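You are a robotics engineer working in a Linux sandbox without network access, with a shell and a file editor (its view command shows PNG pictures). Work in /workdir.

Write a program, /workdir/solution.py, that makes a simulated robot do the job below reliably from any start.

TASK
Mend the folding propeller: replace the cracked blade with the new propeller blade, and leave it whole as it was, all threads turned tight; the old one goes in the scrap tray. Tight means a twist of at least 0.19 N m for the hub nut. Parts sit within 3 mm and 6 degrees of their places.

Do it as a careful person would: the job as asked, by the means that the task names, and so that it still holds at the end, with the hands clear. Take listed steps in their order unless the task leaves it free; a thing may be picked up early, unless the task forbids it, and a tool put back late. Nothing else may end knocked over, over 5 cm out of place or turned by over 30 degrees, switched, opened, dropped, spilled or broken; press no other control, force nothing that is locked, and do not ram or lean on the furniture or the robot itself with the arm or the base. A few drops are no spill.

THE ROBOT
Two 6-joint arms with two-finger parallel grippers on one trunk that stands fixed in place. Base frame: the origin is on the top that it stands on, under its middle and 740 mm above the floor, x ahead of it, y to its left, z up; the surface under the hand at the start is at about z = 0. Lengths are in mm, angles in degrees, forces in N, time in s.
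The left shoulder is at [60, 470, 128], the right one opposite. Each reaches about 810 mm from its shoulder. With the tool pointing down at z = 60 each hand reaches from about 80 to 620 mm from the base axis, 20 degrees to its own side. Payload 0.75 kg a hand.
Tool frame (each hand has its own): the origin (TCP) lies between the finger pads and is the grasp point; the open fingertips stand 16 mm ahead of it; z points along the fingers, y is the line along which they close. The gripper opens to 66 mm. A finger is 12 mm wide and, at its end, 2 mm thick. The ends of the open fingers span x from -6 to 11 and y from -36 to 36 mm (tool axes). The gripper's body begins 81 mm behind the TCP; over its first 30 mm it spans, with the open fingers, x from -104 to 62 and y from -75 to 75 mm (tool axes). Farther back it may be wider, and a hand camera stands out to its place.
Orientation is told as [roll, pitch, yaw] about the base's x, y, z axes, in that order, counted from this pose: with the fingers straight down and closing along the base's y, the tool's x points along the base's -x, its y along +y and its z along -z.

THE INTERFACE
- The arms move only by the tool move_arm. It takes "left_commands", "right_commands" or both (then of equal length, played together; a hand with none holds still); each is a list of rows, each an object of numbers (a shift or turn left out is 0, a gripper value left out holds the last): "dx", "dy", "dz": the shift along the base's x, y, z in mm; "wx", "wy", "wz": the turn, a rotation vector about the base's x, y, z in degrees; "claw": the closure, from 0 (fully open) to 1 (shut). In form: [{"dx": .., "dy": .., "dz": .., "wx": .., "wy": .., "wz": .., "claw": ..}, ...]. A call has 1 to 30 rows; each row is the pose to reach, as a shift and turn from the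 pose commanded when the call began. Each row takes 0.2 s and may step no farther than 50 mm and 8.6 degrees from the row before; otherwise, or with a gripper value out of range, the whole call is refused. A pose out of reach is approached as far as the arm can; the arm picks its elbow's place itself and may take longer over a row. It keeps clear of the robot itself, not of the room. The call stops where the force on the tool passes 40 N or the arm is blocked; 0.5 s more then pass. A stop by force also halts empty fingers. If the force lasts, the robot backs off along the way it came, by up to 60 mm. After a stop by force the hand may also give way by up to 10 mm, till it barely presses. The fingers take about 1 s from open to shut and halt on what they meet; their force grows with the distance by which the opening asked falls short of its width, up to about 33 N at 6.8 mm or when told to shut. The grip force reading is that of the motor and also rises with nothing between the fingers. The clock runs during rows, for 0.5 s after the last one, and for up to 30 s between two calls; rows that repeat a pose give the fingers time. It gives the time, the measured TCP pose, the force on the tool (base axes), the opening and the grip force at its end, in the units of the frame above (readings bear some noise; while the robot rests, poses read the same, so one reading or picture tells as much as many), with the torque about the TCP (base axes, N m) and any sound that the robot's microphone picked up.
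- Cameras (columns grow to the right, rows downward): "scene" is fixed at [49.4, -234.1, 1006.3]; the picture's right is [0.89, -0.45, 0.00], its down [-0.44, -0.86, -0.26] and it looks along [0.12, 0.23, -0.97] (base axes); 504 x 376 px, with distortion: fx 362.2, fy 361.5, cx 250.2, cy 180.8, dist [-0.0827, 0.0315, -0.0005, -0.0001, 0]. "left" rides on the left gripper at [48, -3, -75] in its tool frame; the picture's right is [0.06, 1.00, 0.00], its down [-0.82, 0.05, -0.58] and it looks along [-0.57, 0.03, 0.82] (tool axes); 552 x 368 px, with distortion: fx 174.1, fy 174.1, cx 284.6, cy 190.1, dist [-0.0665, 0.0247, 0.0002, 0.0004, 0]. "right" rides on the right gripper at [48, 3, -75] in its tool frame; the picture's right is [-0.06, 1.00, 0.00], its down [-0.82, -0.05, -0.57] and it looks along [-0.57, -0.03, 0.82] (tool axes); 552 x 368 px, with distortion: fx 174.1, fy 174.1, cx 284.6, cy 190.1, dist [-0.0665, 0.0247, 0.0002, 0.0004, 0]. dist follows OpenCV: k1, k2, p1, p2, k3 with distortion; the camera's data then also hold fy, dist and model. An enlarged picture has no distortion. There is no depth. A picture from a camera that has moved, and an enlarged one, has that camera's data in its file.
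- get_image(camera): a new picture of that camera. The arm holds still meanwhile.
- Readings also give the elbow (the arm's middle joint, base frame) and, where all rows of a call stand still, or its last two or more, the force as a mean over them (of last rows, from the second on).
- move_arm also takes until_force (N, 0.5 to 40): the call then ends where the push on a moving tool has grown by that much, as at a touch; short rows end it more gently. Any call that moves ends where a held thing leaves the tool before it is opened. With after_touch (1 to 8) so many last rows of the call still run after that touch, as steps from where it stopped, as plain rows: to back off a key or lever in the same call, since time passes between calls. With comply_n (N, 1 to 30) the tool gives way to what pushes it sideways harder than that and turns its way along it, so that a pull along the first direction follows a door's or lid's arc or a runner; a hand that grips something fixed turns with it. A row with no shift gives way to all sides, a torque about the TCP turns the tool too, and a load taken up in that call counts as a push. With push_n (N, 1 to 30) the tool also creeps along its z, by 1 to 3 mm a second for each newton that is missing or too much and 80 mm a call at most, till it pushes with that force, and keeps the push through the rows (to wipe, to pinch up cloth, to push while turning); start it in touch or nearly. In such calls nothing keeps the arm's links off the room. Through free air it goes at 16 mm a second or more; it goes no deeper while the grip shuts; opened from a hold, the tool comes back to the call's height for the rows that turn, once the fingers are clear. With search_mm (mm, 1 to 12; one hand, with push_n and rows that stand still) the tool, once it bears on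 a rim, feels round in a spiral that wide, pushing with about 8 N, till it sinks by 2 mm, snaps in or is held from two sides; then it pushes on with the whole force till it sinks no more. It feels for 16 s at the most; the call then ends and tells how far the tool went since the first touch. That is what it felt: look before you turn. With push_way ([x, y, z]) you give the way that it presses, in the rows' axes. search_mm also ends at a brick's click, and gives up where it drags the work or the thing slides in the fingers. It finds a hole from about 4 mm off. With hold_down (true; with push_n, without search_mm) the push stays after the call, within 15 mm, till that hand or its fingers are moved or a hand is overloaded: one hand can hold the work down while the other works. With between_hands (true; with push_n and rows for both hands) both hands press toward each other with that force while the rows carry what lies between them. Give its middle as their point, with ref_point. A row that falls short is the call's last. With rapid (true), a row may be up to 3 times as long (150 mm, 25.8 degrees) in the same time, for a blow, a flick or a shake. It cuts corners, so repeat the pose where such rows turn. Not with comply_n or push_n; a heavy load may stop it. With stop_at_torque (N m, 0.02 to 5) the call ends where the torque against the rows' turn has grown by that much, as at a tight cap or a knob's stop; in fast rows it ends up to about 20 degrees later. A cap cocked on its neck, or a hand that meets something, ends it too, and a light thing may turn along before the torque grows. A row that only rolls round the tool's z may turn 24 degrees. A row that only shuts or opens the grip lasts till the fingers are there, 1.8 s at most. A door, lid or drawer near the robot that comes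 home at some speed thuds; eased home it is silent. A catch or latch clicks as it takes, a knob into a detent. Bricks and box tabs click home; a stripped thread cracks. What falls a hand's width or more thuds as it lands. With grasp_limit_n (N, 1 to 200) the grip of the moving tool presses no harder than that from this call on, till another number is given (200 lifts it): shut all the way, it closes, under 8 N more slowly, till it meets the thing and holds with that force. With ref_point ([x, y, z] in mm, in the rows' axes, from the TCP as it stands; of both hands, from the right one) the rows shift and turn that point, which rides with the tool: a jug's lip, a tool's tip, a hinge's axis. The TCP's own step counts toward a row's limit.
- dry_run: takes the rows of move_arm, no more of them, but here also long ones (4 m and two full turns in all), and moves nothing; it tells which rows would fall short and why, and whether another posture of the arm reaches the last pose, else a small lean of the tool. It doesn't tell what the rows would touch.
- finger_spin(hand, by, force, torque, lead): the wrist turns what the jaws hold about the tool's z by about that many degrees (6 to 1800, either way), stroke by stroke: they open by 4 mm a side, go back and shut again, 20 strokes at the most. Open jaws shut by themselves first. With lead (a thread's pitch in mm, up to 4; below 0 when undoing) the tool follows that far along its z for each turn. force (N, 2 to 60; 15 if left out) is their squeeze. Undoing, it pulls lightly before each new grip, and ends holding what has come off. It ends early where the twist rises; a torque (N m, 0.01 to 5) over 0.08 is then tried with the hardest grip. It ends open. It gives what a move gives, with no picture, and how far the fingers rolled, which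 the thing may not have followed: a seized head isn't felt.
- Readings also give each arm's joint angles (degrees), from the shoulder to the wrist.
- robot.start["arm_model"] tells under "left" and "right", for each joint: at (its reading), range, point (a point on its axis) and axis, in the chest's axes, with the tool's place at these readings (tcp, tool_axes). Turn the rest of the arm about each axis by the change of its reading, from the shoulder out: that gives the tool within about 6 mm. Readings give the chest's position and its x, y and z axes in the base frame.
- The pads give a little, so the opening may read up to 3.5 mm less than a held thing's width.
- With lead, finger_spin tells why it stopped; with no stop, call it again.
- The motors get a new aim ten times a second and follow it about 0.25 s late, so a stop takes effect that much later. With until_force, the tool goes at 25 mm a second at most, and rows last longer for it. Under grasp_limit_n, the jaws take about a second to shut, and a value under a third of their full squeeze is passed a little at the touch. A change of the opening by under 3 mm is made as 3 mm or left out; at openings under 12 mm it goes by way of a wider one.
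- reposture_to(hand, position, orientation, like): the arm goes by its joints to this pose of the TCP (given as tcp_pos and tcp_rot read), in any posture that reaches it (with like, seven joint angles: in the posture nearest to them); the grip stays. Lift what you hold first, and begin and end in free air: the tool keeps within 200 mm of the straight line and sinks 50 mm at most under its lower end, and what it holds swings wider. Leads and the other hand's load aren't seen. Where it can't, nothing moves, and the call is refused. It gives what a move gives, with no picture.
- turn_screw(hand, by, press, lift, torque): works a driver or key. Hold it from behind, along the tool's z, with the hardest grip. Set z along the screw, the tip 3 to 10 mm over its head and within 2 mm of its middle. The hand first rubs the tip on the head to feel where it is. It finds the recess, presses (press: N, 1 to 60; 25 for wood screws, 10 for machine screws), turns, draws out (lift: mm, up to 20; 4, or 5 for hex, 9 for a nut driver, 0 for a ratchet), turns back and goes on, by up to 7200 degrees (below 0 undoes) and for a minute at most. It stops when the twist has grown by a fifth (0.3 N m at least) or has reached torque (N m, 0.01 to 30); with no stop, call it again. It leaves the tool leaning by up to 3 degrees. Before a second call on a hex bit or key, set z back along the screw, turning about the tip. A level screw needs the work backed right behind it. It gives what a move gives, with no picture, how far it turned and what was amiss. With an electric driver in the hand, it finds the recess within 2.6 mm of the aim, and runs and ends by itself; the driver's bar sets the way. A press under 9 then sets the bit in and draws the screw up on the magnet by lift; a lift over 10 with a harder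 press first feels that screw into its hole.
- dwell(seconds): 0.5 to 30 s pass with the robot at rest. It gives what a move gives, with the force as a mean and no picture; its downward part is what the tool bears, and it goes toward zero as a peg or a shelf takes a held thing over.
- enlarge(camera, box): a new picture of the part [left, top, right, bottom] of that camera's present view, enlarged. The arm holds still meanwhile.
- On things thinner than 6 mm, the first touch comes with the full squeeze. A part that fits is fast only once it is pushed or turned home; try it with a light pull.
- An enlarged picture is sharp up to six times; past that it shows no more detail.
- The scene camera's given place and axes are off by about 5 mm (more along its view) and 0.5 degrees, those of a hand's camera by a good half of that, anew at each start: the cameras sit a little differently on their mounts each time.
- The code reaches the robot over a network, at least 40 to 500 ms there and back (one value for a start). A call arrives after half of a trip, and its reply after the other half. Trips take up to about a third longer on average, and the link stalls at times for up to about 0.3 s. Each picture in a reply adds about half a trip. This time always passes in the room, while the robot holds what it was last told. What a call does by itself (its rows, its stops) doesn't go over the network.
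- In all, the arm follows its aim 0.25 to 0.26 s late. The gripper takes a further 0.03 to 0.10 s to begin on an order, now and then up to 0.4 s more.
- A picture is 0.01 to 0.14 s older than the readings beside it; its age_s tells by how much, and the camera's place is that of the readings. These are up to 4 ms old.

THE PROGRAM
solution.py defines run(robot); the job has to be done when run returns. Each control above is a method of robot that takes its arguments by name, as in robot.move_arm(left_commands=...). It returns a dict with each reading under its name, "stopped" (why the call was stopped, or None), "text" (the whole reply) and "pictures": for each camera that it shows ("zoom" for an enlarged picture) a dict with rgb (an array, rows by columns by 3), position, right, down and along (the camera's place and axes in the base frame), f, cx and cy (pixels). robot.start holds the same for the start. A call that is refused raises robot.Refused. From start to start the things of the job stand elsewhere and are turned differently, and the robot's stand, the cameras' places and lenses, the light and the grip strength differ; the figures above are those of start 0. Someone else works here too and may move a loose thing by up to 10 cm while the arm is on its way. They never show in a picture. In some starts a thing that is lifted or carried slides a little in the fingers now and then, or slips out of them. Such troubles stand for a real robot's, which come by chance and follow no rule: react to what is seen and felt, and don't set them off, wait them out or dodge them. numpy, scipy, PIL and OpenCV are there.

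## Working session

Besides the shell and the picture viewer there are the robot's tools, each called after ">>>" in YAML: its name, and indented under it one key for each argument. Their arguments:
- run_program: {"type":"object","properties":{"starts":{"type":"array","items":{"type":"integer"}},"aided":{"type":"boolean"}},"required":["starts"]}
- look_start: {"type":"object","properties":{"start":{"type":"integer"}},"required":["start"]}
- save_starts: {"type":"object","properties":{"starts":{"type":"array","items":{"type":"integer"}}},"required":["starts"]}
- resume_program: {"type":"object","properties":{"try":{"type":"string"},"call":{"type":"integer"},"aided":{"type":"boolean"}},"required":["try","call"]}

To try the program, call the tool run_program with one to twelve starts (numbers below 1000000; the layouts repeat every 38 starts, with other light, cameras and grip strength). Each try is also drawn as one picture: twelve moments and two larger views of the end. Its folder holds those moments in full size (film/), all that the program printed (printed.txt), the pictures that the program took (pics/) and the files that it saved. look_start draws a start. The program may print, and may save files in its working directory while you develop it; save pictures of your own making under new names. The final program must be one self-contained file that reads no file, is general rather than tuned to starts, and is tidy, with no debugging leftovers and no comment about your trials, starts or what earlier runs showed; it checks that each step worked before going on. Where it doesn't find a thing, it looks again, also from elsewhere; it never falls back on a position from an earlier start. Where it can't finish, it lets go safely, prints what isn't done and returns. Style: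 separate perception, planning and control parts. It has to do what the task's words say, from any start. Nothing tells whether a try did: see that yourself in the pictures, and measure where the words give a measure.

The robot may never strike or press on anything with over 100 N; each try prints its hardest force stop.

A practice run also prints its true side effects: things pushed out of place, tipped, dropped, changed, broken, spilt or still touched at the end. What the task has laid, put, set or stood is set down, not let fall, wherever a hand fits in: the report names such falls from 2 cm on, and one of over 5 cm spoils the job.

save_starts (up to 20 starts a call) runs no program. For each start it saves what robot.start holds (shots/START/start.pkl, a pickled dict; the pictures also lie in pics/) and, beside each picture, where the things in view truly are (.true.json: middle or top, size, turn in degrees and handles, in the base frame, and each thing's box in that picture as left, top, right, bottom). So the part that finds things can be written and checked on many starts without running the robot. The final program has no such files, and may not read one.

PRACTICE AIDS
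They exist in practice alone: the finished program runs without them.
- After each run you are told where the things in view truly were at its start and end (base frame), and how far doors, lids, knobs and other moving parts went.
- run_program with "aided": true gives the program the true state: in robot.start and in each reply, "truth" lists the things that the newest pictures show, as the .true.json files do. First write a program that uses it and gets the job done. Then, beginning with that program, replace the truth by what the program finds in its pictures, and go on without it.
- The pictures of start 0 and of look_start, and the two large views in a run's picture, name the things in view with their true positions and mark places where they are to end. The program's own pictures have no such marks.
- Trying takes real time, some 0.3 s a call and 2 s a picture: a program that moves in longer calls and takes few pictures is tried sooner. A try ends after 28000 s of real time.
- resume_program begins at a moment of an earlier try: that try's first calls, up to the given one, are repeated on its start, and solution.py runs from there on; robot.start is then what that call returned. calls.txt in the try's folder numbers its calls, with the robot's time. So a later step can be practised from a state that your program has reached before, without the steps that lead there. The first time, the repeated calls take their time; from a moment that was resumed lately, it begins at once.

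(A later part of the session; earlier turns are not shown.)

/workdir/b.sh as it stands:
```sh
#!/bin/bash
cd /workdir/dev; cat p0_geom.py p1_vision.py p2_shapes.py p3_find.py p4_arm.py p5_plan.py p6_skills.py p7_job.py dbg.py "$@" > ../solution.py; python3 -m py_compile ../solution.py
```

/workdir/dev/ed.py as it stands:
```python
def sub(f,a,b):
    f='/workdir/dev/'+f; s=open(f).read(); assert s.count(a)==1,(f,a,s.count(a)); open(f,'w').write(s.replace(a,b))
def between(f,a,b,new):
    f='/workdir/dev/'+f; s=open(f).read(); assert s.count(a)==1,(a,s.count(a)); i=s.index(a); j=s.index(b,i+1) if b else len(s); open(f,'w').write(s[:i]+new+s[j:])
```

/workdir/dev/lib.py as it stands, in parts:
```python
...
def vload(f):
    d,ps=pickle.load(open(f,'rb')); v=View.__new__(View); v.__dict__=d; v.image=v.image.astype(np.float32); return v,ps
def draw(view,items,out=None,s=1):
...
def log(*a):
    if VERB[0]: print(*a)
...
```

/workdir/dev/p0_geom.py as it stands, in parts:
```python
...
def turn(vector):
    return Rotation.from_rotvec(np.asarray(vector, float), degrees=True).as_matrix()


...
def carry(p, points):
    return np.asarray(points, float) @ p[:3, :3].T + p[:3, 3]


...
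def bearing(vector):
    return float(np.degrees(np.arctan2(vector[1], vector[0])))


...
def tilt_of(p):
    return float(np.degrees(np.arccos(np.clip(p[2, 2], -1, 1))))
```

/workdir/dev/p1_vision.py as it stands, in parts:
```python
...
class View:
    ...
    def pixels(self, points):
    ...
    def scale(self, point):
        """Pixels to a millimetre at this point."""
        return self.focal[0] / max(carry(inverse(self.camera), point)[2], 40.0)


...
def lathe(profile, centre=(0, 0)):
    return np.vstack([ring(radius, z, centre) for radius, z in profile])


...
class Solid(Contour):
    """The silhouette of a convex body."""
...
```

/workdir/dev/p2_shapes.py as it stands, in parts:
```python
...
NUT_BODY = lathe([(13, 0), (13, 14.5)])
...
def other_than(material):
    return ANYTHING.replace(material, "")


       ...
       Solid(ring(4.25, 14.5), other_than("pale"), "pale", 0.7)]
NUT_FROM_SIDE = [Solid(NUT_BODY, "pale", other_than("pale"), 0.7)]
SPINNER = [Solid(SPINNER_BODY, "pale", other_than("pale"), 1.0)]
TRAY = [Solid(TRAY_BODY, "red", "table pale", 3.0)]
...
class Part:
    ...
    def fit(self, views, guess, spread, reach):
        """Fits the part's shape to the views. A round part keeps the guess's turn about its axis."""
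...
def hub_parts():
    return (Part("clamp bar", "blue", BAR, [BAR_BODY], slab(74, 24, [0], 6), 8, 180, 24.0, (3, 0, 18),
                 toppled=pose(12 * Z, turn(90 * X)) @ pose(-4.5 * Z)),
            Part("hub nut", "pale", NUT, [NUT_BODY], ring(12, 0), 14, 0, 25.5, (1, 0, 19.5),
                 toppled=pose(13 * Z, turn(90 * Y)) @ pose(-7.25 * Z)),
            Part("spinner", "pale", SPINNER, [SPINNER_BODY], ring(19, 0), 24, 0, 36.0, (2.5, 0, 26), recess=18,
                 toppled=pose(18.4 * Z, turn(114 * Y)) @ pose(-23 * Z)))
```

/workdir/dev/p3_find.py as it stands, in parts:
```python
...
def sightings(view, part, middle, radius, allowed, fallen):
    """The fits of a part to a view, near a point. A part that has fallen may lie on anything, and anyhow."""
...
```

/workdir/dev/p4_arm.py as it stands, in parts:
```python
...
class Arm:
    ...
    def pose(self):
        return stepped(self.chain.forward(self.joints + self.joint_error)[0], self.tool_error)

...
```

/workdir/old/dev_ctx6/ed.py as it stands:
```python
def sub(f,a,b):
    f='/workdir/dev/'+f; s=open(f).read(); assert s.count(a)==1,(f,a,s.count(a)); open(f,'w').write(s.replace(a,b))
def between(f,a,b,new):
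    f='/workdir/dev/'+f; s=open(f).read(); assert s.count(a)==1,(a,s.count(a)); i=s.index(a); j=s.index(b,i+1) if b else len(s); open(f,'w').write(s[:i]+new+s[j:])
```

```bash
cd /workdir; grep -v "truth \(prop\|spin\|crack\|leaf\|blade\|parts\|field\|scrap\|copper\)\|  fit \[" runs/029_start30/log.txt | awk '/^#194 /{f=1} f' | cut -c1-200 | awk '/scrap tray/{g=1} /fit the clamp/{g=0} !g' | head -150
```

```text
#194 TROUBLE the left arm did not get there: stopped in row 6 (left hand): the held thing left the tool; the commanded pose is now the measured one 307.60
#194    truth clamp bar [321.0, -16.0, 12.0] 6.00 90
#194    truth hub nut [76.0, 99.0, 8.0] -12.00 0
#200 find clamp bar [0.53, 0.49, 0.43, 0.42, 0.41, 0.4, 0.38, 0.33, 0.31]
#200    truth clamp bar [321.0, -16.0, 12.0] 6.00 90
#200 grip clamp bar right [ 3.  0. 18.  0.  0.  0.] [ 328.44  -12.31    3.13  -20.15   15.77 -163.77] 24.57
#205 find clamp bar [0.44, 0.33, 0.31, 0.3, 0.28, 0.22, 0.22, 0.22, 0.16]
#205    truth clamp bar [321.0, -16.0, 12.0] 6.00 90
#207 topple [328.96   7.29  33.16   0.     0.   -89.95] [  3.42 -35.84  -0.  ]
#212 drag from left [328.48   7.85  22.67  -0.18   0.19 -89.97] F [2.7, -5.8, 5.6] T [0.32, 0.08, 0.03] w 0.00 g 26.00 t 377.20
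#212    truth clamp bar [321.0, -16.0, 12.0] 6.00 90
#213 drag to left [332.38 -27.76  23.09  -0.4    0.59 -90.12] F [-13.5, 26.6, -1.2] T [-0.29, -0.21, -0.03] w 0.00 g 25.50 t 380.00
#213    truth clamp bar [324.0, -46.0, 5.0] 0.00 0
#218 find clamp bar [0.85, 0.7, 0.58, 0.57, 0.56, 0.53, 0.47, 0.43, 0.42]
#218    truth clamp bar [324.0, -47.0, 5.0] 0.00 0
#218 grip clamp bar right [ 3.  0. 18.  0.  0.  0.] [ 330.85  -43.63   -3.76   -0.66   -0.25 -179.43] 25.61
#221 find clamp bar [0.79, 0.6, 0.55, 0.54, 0.51, 0.42, 0.4, 0.38, 0.27]
#221    truth clamp bar [324.0, -47.0, 5.0] 0.00 0
#225 close clamp bar [ 331.64  -43.88   -1.96   -0.94    1.58 -179.75] [-0.29 -0.67 -0.1   0.68 -0.52 -0.14] 0.95 384 [0.05 0.08 0.17 0.62 0.35 0.07]
#231 shut on clamp bar right [ 328.12  -44.2    14.79   -1.19    1.28 -179.69] F [-3.0, -5.8, -1.1] T [0.2, -0.04, -0.06] w 23.20 g 33.10 t 412.30
#234 load clamp bar [ 2.68 -0.17 17.23  0.76 -0.12  0.12] [-0.47 -0.17  0.4   1.01 -0.43  0.06] 0.76 243 [0.04 0.07 0.11 0.55 0.21 0.05]
#234    truth clamp bar [324.0, -46.0, 23.0] 0.00 0
#234 parking clamp bar [ 90.   -20.     0.     0.     0.    89.88] [260.63 -16.1 ] 21.45
#237 load clamp bar [ 2.6  -0.25 17.26  1.5  -0.36  0.08] [-0.08 -0.08  0.03  0.74 -0.23 -0.03] 0.85 273 [0.04 0.07 0.1  0.54 0.2  0.05]
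#237    truth clamp bar [251.0, -20.0, 30.0] -90.00 2
#239 down right [260.84 -13.57  14.68   1.43   0.47  89.95] F [1.6, 2.8, 11.8] T [-0.49, 0.15, -0.03] w 23.20 g 33.10 t 424.80
#327 ===== fit the clamp bar 546.10
#327 grip clamp bar left [ 3.  0. 18.  0.  0.  0.] [260.66 -16.32  -2.56   0.06  -0.12 -90.15] 0.04
#330 find clamp bar [0.91, 0.62, 0.61]
#330    truth clamp bar [253.0, -20.0, 5.0] -90.00 0
#334 close clamp bar [259.47 -15.31   1.05   1.45  -0.25 -90.24] [ 0.24  0.04 -0.31 -0.61 -1.49  0.12] 0.90 366 [0.1  0.05 0.18 0.39 0.75 0.07]
#341 shut on clamp bar left [258.73 -18.86  19.75   1.47   0.18 -90.15] F [4.1, -10.6, 2.8] T [0.44, 0.03, -0.02] w 23.20 g 33.20 t 563.20
#344 load clamp bar [ 3.38  0.13 19.22 -0.28 -0.65  0.01] [-0.11  0.13  0.5  -0.3  -0.21 -0.06] 0.70 225 [0.04 0.07 0.12 0.54 0.28 0.07]
#344    truth clamp bar [253.0, -18.0, 21.0] -90.00 0
#347 load clamp bar [ 3.77  0.06 19.23  0.33  0.86 -0.07] [ 0.4  -0.07  0.01  0.61  1.51 -0.08] 0.64 208 [0.05 0.07 0.16 0.51 0.39 0.06]
#347    truth clamp bar [164.0, 0.0, 104.0] -90.00 2
#347 bearing [-0.34  0.1  -0.84  0.    0.08 -0.12] 0.78 354 [0.05 0.14 0.17 0.17 0.11 0.06]
#350 load clamp bar [ 3.76 -0.02 19.2   0.74  0.66 -0.02] [-0.01 -0.08 -0.03  0.42 -0.2   0.04] 0.63 203 [0.04 0.07 0.15 0.53 0.33 0.06]
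#350    truth clamp bar [165.0, 1.0, 96.0] -90.00 1
#350 bearing [ 0.34  0.01  0.46 -0.08 -0.06  0.11] 0.74 359 [0.04 0.15 0.15 0.2  0.1  0.06]
#359 load clamp bar [ 3.82 -0.07 19.15  1.22  1.12 -0.06] [ 0.06 -0.05 -0.05  0.48  0.47 -0.05] 0.66 212 [0.05 0.06 0.15 0.48 0.35 0.06]
#359    truth clamp bar [165.0, -2.0, 94.0] -90.00 2
#359 bearing [ 0.1  -0.41 -0.05  0.11  0.09 -0.02] 0.76 379 [0.04 0.15 0.15 0.2  0.1  0.06]
#359 line up [-0.42  2.26 -0.16  0.65 -0.01  0.06]
#367 load clamp bar [ 3.76 -0.01 19.29  0.78  0.39 -0.01] [-0.07  0.06  0.14 -0.45 -0.73  0.06] 0.70 216 [0.04 0.06 0.14 0.46 0.33 0.05]
#367    truth clamp bar [164.0, 3.0, 90.0] -90.00 1
#367 bearing [-0.12  0.1   0.03  0.01  0.02 -0.02] 0.76 369 [0.04 0.14 0.14 0.19 0.1  0.06]
#367 line up [ 0.77 -2.76  3.85  0.57  0.22  0.25]
#375 load clamp bar [ 3.78 -0.06 19.25  1.04  0.59 -0.  ] [ 0.02 -0.05 -0.05  0.26  0.2   0.01] 0.64 206 [0.04 0.07 0.15 0.5  0.35 0.06]
#375    truth clamp bar [165.0, 0.0, 93.0] -90.00 1
#375 bearing [-0.2  -0.17 -0.32  0.14 -0.04 -0.  ] 0.73 362 [0.04 0.15 0.14 0.19 0.1  0.06]
#375 line up [ 0.28 -0.25  1.01  0.53 -0.01  0.06]
#378 load clamp bar [ 3.8  -0.06 19.17  0.94  0.77 -0.04] [ 0.02  0.01 -0.08 -0.1   0.18 -0.03] 0.64 201 [0.05 0.07 0.15 0.53 0.34 0.06]
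#378    truth clamp bar [165.0, 1.0, 85.0] -90.00 1
#378 bearing [ 0.17  0.16  0.14 -0.05  0.04 -0.01] 0.77 397 [0.04 0.16 0.13 0.21 0.09 0.06]
#378 slid left [170.72   0.95  98.65   1.3   -0.77 -90.14] F [2.2, -3.8, 5.6] T [0.36, 0.14, -0.03] w 23.20 g 32.80 t 593.70
#378    miss [-0.48 -0.68  6.56  0.    0.35  0.13]
#379 pressed left [170.74   0.93  71.47   0.9   -0.87 -89.7 ] F [2.6, -10.4, 16.1] T [0.57, -0.02, -0.02] w 23.20 g 33.00 t 598.40
#379    miss [-0.34 -0.62  0.76  0.1  -0.04 -0.31]
#384 bearing [ 0.05  0.07  0.67 -0.14 -0.02  0.1 ] 0.84 722 [0.04 0.1  0.1  0.14 0.07 0.04]
#384 seat clamp bar (53.0,) [ 0.21  0.3  52.8   0.51  0.1   0.36] 0.88 304
#384 ===== start the hub nut 603.10
#384 grip hub nut left [ 1.   0.  19.5  0.   0.   0. ] [ 80.57 103.64   0.02   0.15  -0.01 -89.95] 0.00
#387 find hub nut [0.9, 0.52, 0.51]
#387    truth hub nut [76.0, 99.0, 8.0] -12.00 0
#391 close hub nut [ 80.47 103.37   0.55  -0.19   1.01 -89.95] [0.56 0.03 0.11 0.78 0.16 0.  ] 0.85 311 [0.11 0.19 0.25 0.44 0.44 0.17]
#399 shut on hub nut left [ 80.84 102.35  20.05  -0.62   0.36 -89.83] F [-0.8, -9.1, 0.7] T [0.34, -0.02, -0.05] w 24.10 g 32.70 t 621.60
#402 load hub nut [ 1.1   0.17 19.52 -0.41  0.18  0.12] [ 0.2   0.17  0.01  0.03 -0.47  0.  ] 0.79 213 [0.23 0.08 0.26 0.32 0.41 0.16]
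#402    truth hub nut [76.0, 100.0, 30.0] -13.00 0
#403 DROP ('hub nut', 2, 'carry', 0.3) [ 80.53 104.32  99.16  -0.29   0.24 -90.18]
#404 heard: thud
#406 TROUBLE the held thing left the tool 629.70
#406    truth clamp bar [165.0, 0.0, 58.0] -90.00 0
#406    truth hub nut [31.0, 163.0, 13.0] 35.00 90
#413 find hub nut [0.7, 0.55, 0.54]
#413    truth hub nut [31.0, 163.0, 13.0] 35.00 90
#413 grip hub nut left [ -7.52   0.    16.     0.   -58.33   0.  ] [ 38.5  160.65  12.14  -0.    82.66 126.08] 2.76
#417 find hub nut [0.71, 0.53, 0.51]
#417    truth hub nut [31.0, 163.0, 13.0] 35.00 90
#421 close hub nut [ 38.83 160.96  11.92   0.29  88.79 124.98] [-0.76  1.37 -1.17  0.05  0.05 -0.29] 0.57 179 [0.06 0.08 0.64 2.58 3.56 0.25]
#425 shut on hub nut left [ 30.37 173.77  19.4    0.23  30.64 124.43] F [-2.2, -5.0, -0.9] T [0.08, -0.09, 0.1] w 24.40 g 32.90 t 659.80
#428    unsure [-0.76  0.06 -1.01 -0.21 -0.01  0.33] 0.51 0.53
#428 load hub nut [ 8.64 -0.17 13.24  0.6  58.13  0.35] [-0.76 -0.17 -1.02 -0.04 -0.03  0.07] 0.50 78 [0.29 0.31 0.6  0.29 0.27 0.28]
#428    truth hub nut [29.0, 162.0, 37.0] 32.00 89
#428 parking hub nut [-90.    80.     5.19   0.    24.   -45.  ] [80.55 83.75] 6.02
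#432 load hub nut [11.57 -0.65  2.79  0.21 54.83  0.29] [  2.93  -0.47 -10.45  -0.2   -3.29   0.27] 0.47 65 [0.6  0.5  1.16 0.92 0.66 0.75]
#432    truth hub nut [80.0, 76.0, 36.0] -68.00 155
#434 down left [ 87.15  75.9   21.37  -0.53 -31.39 -44.86] F [-1.8, 1.7, 13.8] T [0.24, -0.29, 0.25] w 24.40 g 32.70 t 684.50
#440 find hub nut [0.92, 0.58, 0.55]
#440    truth hub nut [81.0, 70.0, 8.0] -67.00 180
#440 grip hub nut right [ 1.   0.  19.5  0.   0.   0. ] [85.54 74.62 -1.53  0.    0.02 90.05] 4.93
#445 find hub nut [0.8, 0.64, 0.59]
#445    truth hub nut [81.0, 70.0, 8.0] -67.00 180
#449 close hub nut [86.72 72.68 -5.29  0.17  0.67 90.05] [ 0.09  1.47 -2.39 -0.35  0.29 -0.  ] 0.67 247 [0.1  0.2  0.25 0.44 0.42 0.17]
#455 shut on hub nut right [86.73 74.86 13.56  0.19  0.48 89.99] F [-0.2, 2.2, 1.3] T [-0.31, 0.08, -0.01] w 24.60 g 32.90 t 723.50
#458 load hub nut [ 1.24  0.07 19.86 -0.02 -0.7  -0.05] [-0.78  0.07  0.99 -0.04 -0.88  0.  ] 0.58 160 [0.25 0.08 0.27 0.31 0.44 0.15]
#458    truth hub nut [82.0, 69.0, 21.0] -67.00 180
#461    unsure [-0.15 -0.04  0.21  0.13 -0.37  0.  ] 0.25 0.87
#461 load hub nut [ 1.27  0.07 19.89 -0.02 -0.72 -0.05] [ 0.02 -0.    0.03 -0.   -0.02 -0.  ] 0.25 67 [0.2  0.09 0.27 0.28 0.29 0.29]
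#461    truth hub nut [166.0, 0.0, 105.0] -67.00 179
#461 bearing [-0.11  0.27  0.49  0.07 -0.12  0.02] 0.78 703 [0.04 0.09 0.11 0.12 0.07 0.05]
#464    unsure [ 0.12  0.   -0.22  0.1  -0.13  0.  ] 0.21 0.96
#464 load hub nut [ 1.4   0.13 19.67 -0.08 -0.72 -0.05] [ 0.13  0.06 -0.22 -0.06 -0.   -0.  ] 0.21 57 [0.24 0.09 0.32 0.29 0.29 0.36]
#464    truth hub nut [165.0, 0.0, 100.0] -67.00 180
#464 bearing [ 0.22  0.1  -0.01 -0.04  0.02 -0.06] 0.79 698 [0.04 0.08 0.1  0.11 0.07 0.05]
#468    unsure [-0.13 -0.14  0.14  0.3  -0.01  0.  ] 0.23 0.91
#468 load hub nut [ 1.26  0.05 19.83 -0.02 -0.73 -0.05] [-0.14 -0.07  0.17  0.06 -0.01  0.  ] 0.23 63 [0.2  0.09 0.28 0.28 0.29 0.3 ]
#468    truth hub nut [165.0, 0.0, 101.0] -67.00 180
#468 bearing [-0.2  -0.01 -0.05  0.02 -0.03  0.06] 0.80 716 [0.04 0.08 0.1  0.11 0.07 0.05]
#468 line up [-0.06 -0.48 -0.29 -0.15  0.14 -0.02]
#471    unsure [ 0.06 -0.02 -4.32  0.08  0.05  0.  ] 0.34 1.11
#471 load hub nut [ 1.31  0.06 15.52 -0.03 -0.73 -0.05] [ 0.05  0.01 -4.31 -0.01  0.   -0.  ] 0.34 77 [0.3  0.09 0.45 0.29 0.3  1.6 ]
#471    truth hub nut [165.0, 0.0, 90.0] -68.00 180
#471 bearing [ 0.   -0.29 -0.04  0.03  0.06 -0.01] 0.77 668 [0.03 0.08 0.09 0.11 0.07 0.04]
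#471 slid right [170.34   5.99  97.97   0.12   0.64  89.88] F [1.0, 2.5, 6.0] T [-0.32, 0.12, 0.01] w 24.60 g 33.00 t 738.50
#471    miss [ 0.38 -0.69  3.54 -0.09 -0.15  0.12]
#472 pressed right [171.36   5.48  80.52  -0.15   0.76  90.2 ] F [-0.2, 2.4, 5.4] T [-0.34, 0.17, 0.0] w 24.60 g 33.00 t 742.20
#472    miss [-0.73 -0.14  4.08  0.02  0.12 -0.21]
#477 bearing [ 0.11  0.47  0.56 -0.07 -0.01  0.02] 0.75 901 [0.03 0.08 0.09 0.11 0.06 0.04]
#477 seat hub nut (69.1,) [ 0.34 -0.31 59.06 -0.13 -0.05  0.  ] 0.56 206
#477 TROUBLE the hub nut is not on its seat 746.00
#477    truth clamp bar [165.0, 0.0, 58.0] -90.00 0
#477    truth hub nut [165.0, 0.0, 70.0] -68.00 180
#485 bearing [ 0.16 -0.48 -0.6   0.2  -0.16  0.06] 0.81 678 [0.07 0.17 0.29 0.18 0.12 0.05]
#487 bearing [-0.41  0.15  0.15 -0.04 -0.01 -0.08] 0.80 991 [0.04 0.11 0.12 0.16 0.06 0.04]
#487 seat hub nut (np.float64(62.0), np.float64(68.0), np.float64(74.0), np.float64(80.0)) [ 0.13  0.31 58.71 -0.11  0.32 -0.  ] 0.66 242
#487 grip hub nut left [ 1.   0.  19.5  0.   0.   0. ] [170.62   3.82  62.     0.     0.   -89.95] 0.00
#490 bearing [ 0.35 -0.2  -0.51  0.23  0.02  0.09] 0.79 643 [0.07 0.16 0.28 0.17 0.12 0.05]
#493 bearing [-0.35  0.29  0.18 -0.24  0.01 -0.15] 0.74 899 [0.04 0.09 0.1  0.13 0.06 0.04]
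#499 shut on hub nut left [170.9    1.48  81.38  -0.13   0.14 -90.  ] F [-1.2, 4.2, 0.2] T [-0.35, -0.01, 0.01] w 24.40 g 33.20 t 779.40
#500 lifted left [170.71   1.07 111.97  -0.14   0.34 -90.03] F [-1.1, 2.2, -8.3] T [-0.38, -0.04, 0.02] w 24.40 g 33.20 t 782.70
#502    unsure [ 0.36  0.21  3.68 -0.14  0.23 -0.  ] 0.26 0.89
#502 load hub nut [ 2.53  0.2  23.18 -0.14 -0.14 -0.05] [ 0.24  0.2   3.8  -0.01 -0.   -0.  ] 0.27 72 [0.2  0.09 0.34 0.29 0.29 0.4 ]
#502    truth hub nut [166.0, 0.0, 101.0] -68.00 180
#502 bearing [ 0.29 -0.1   0.65  0.12  0.09  0.01] 0.85 771 [0.04 0.11 0.11 0.16 0.07 0.05]
#505    unsure [-0.26 -0.12  0.65  0.15  0.07  0.  ] 0.25 0.89
#505 load hub nut [ 2.25  0.12 23.84 -0.13 -0.11 -0.05] [-0.28 -0.08  0.66  0.01  0.03 -0.  ] 0.25 64 [0.19 0.09 0.3  0.29 0.29 0.3 ]
#505    truth hub nut [165.0, 0.0, 112.0] -68.00 179
#505 bearing [-0.21  0.07  0.01 -0.11 -0.08 -0.  ] 0.87 811 [0.04 0.12 0.12 0.17 0.07 0.05]
#508    unsure [ 0.1   0.03 -0.18  0.05  0.    0.  ] 0.25 0.90
#508 load hub nut [ 2.35  0.15 23.65 -0.12 -0.11 -0.05] [ 0.1   0.04 -0.18  0.01  0.    0.  ] 0.25 65 [0.18 0.09 0.29 0.29 0.29 0.29]
#508    truth hub nut [165.0, 1.0, 102.0] -67.00 180
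#508 bearing [-0.03  0.17 -0.71  0.1   0.04 -0.02] 0.85 758 [0.04 0.11 0.11 0.16 0.07 0.05]
#511    unsure [ 0.07 -0.06  0.03  0.09  0.29 -0.  ] 0.23 0.86
#511 load hub nut [ 2.29  0.13 23.84 -0.11 -0.09 -0.05] [-0.06 -0.03  0.18  0.01  0.02 -0.  ] 0.24 64 [0.19 0.09 0.33 0.29 0.29 0.33]
#511    truth hub nut [165.0, 0.0, 101.0] -68.00 180
#511 bearing [ 0.05  0.17  0.45 -0.07  0.    0.03] 0.84 754 [0.04 0.11 0.11 0.16 0.07 0.05]
#511 line up [ 0.13 -0.13  0.06 -0.09  0.03  0.21]
#514    unsure [ 0.12 -0.09 -0.38  0.23 -0.13  0.  ] 0.31 0.78
#514 load hub nut [ 2.47  0.08 23.37 -0.07 -0.09 -0.05] [ 0.18 -0.05 -0.47  0.04 -0.    0.  ] 0.32 83 [0.18 0.08 0.26 0.27 0.28 0.27]
```

```bash
cd /workdir/dev; cat > /tmp/a.py <<'E'
import sys; sys.path.insert(0,'/workdir/dev')
exec(open('/workdir/dev/lib.py').read())
ims=[]
for f in ['v421_close','v449_close','v391_close','v417_find']:
    v,ps=vload(f'/workdir/runs/029_start30/{f}.pkl')
    c=v.pixels(carry(ps[0],[(0,0,7)]))[0]; s=v.scale(ps[0][:3,3]); h=int(24*s)
    im=np.clip(v.image,0,255).astype(np.uint8)[:,:,::-1]
    im=cv2.copyMakeBorder(im,200,200,200,200,cv2.BORDER_CONSTANT)
    x,y=(c+200).astype(int); ims.append(cv2.resize(im[y-h:y+h,x-h:x+h],(400,400),interpolation=cv2.INTER_CUBIC))
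cv2.imwrite('/tmp/m.png',np.hstack(ims))
E
python3 /tmp/a.py; cat slips.py | head -30
```

```text
import pickle,sys,glob,numpy as np
np.set_printoptions(precision=1,suppress=True,linewidth=200)
for D in sys.argv[1:]:
    R=pickle.load(open(f'/workdir/runs/{D}/rec.pkl','rb'))
    for n,(name,kw,r) in enumerate(R):
        if r.get('stopped') and 'left the tool' in r['stopped']:
            side='left' if 'left_commands' in kw else 'right'
            print(D,n,side)
            for m in range(n-9,n+1):
                nm,k,q=R[m]
                if f'{side}_tcp_pos' in q: print('   ',m,nm,len(k.get(side+'_commands',[])),np.array(q[side+'_tcp_pos']),q[side+'_gripper_width'],q['time'], k.get('grasp_limit_n',''))
```

View /tmp/m.png

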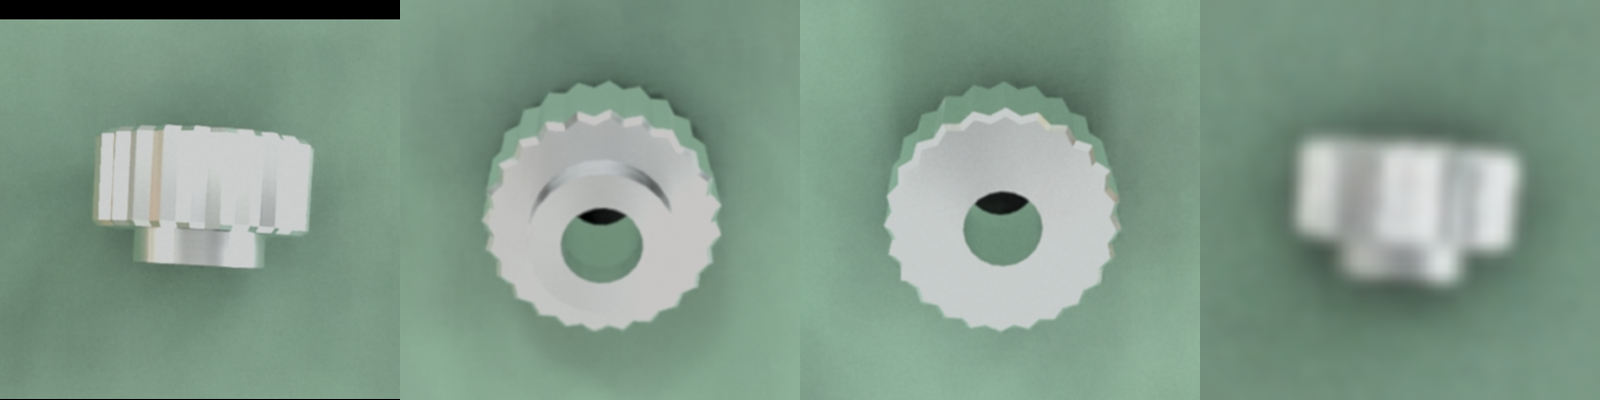

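```bash
cd /workdir/dev; python3 - <<'E'
from ed import *
sub('p2_shapes.py','''NUT_FROM_SIDE = [Solid(NUT_BODY, "pale", other_than("pale"), 0.7)]
''','''NUT_FROM_SIDE = [Solid(lathe([(12.8, 4), (12.8, 14.5)]), "pale", other_than("pale"), 0.7),
                 Solid(lathe([(7.8, 0), (7.8, 4)]), "pale", other_than("pale"), 0.7, keep=lambda p: p[:, 2] < 3.5)]
''')
E
cat > /tmp/a.py <<'E'
import sys; sys.path.insert(0,'/workdir/dev')
exec(open('/workdir/dev/lib.py').read())
nut=hub_parts()[1]
import re
ims=[]
for d in sorted(glob.glob('/workdir/runs/02[789]_start*')):
    L=open(d+'/log.txt').read()
    for m in re.finditer(r'#(\d+)    truth hub nut \[(\S+), (\S+), (\S+)\] (\S+) (\d+)',L):
        f=f'{d}/v{int(m[1]):03d}_find.pkl'
        if 70<int(m[6])<110 and os.path.exists(f) and float(m[4])>0:
            v,ps=vload(f)
            fits=sightings(v,nut,(float(m[2]),float(m[3])),60,None,True)
            fits.sort(key=lambda f:-f.support**2*f.count)
            print(f[-28:],m.groups()[1:],[(round(bearing(x.pose[:3,2])),round(tilt_of(x.pose)),round(x.support,2),x.count) for x in fits[:1]+[y for y in fits if y.pose[:3,2]@fits[0].pose[:3,2]<0][:1]])
            if fits:
                im=draw(v,[(NUT_FROM_SIDE,fits[0].pose)],s=4); c=(v.pixels(carry(fits[0].pose,[(0,0,7)]))[0]*4+200).astype(int)
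                im=cv2.copyMakeBorder(im,200,200,200,200,cv2.BORDER_CONSTANT); ims.append(im[c[1]-100:c[1]+100,c[0]-100:c[0]+100])
while len(ims)%7: ims.append(ims[0]*0)
cv2.imwrite('/tmp/m.png',np.vstack([np.hstack(ims[k:k+7]) for k in range(0,len(ims),7)]))
v,ps=vload('/workdir/runs/029_start30/v421_close.pkl')
for fl in (0,180):
    x=nut.fit([v],ps[0]@pose(7.25*Z,turn(fl*X))@pose(-7.25*Z),[5,5,4,5,5,4],7); print(x.support,x.count)
E
python3 /tmp/a.py
```

```text
ns/029_start30/v413_find.pkl ('31.0', '163.0', '13.0', '35.00', '90') [(-54, 96, 0.8, 151)]
ns/029_start30/v417_find.pkl ('31.0', '163.0', '13.0', '35.00', '90') [(-55, 92, 0.84, 159), (125, 88, 0.64, 120)]
0.32978723404255317 62
0.5 96
```

View /tmp/m.png

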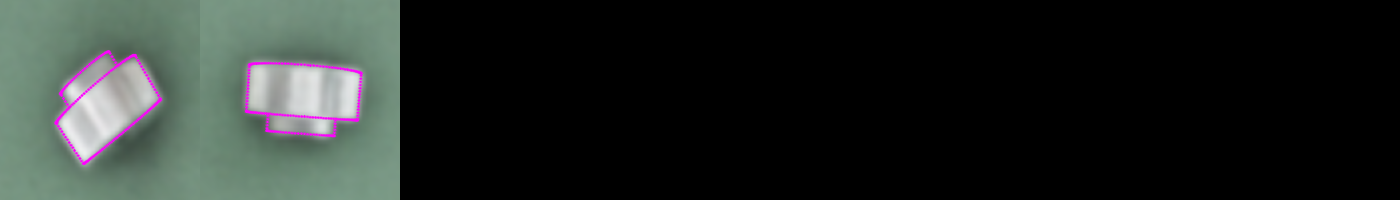

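```bash
cd /workdir; ./b.sh; ls runs | sed 's/.*start//' | sort -n | uniq | tr '\n' ' '; rm -f runs/02[0-6]_*/v*.pkl
```

```text
0 1 2 3 4 5 6 7 8 9 10 11 12 13 14 15 16 17 18 19 20 21 22 23 24 25 26 27 28 29 30 31 32 33 34 41 43 51 58 63 65 67 75 76 83 87 
```

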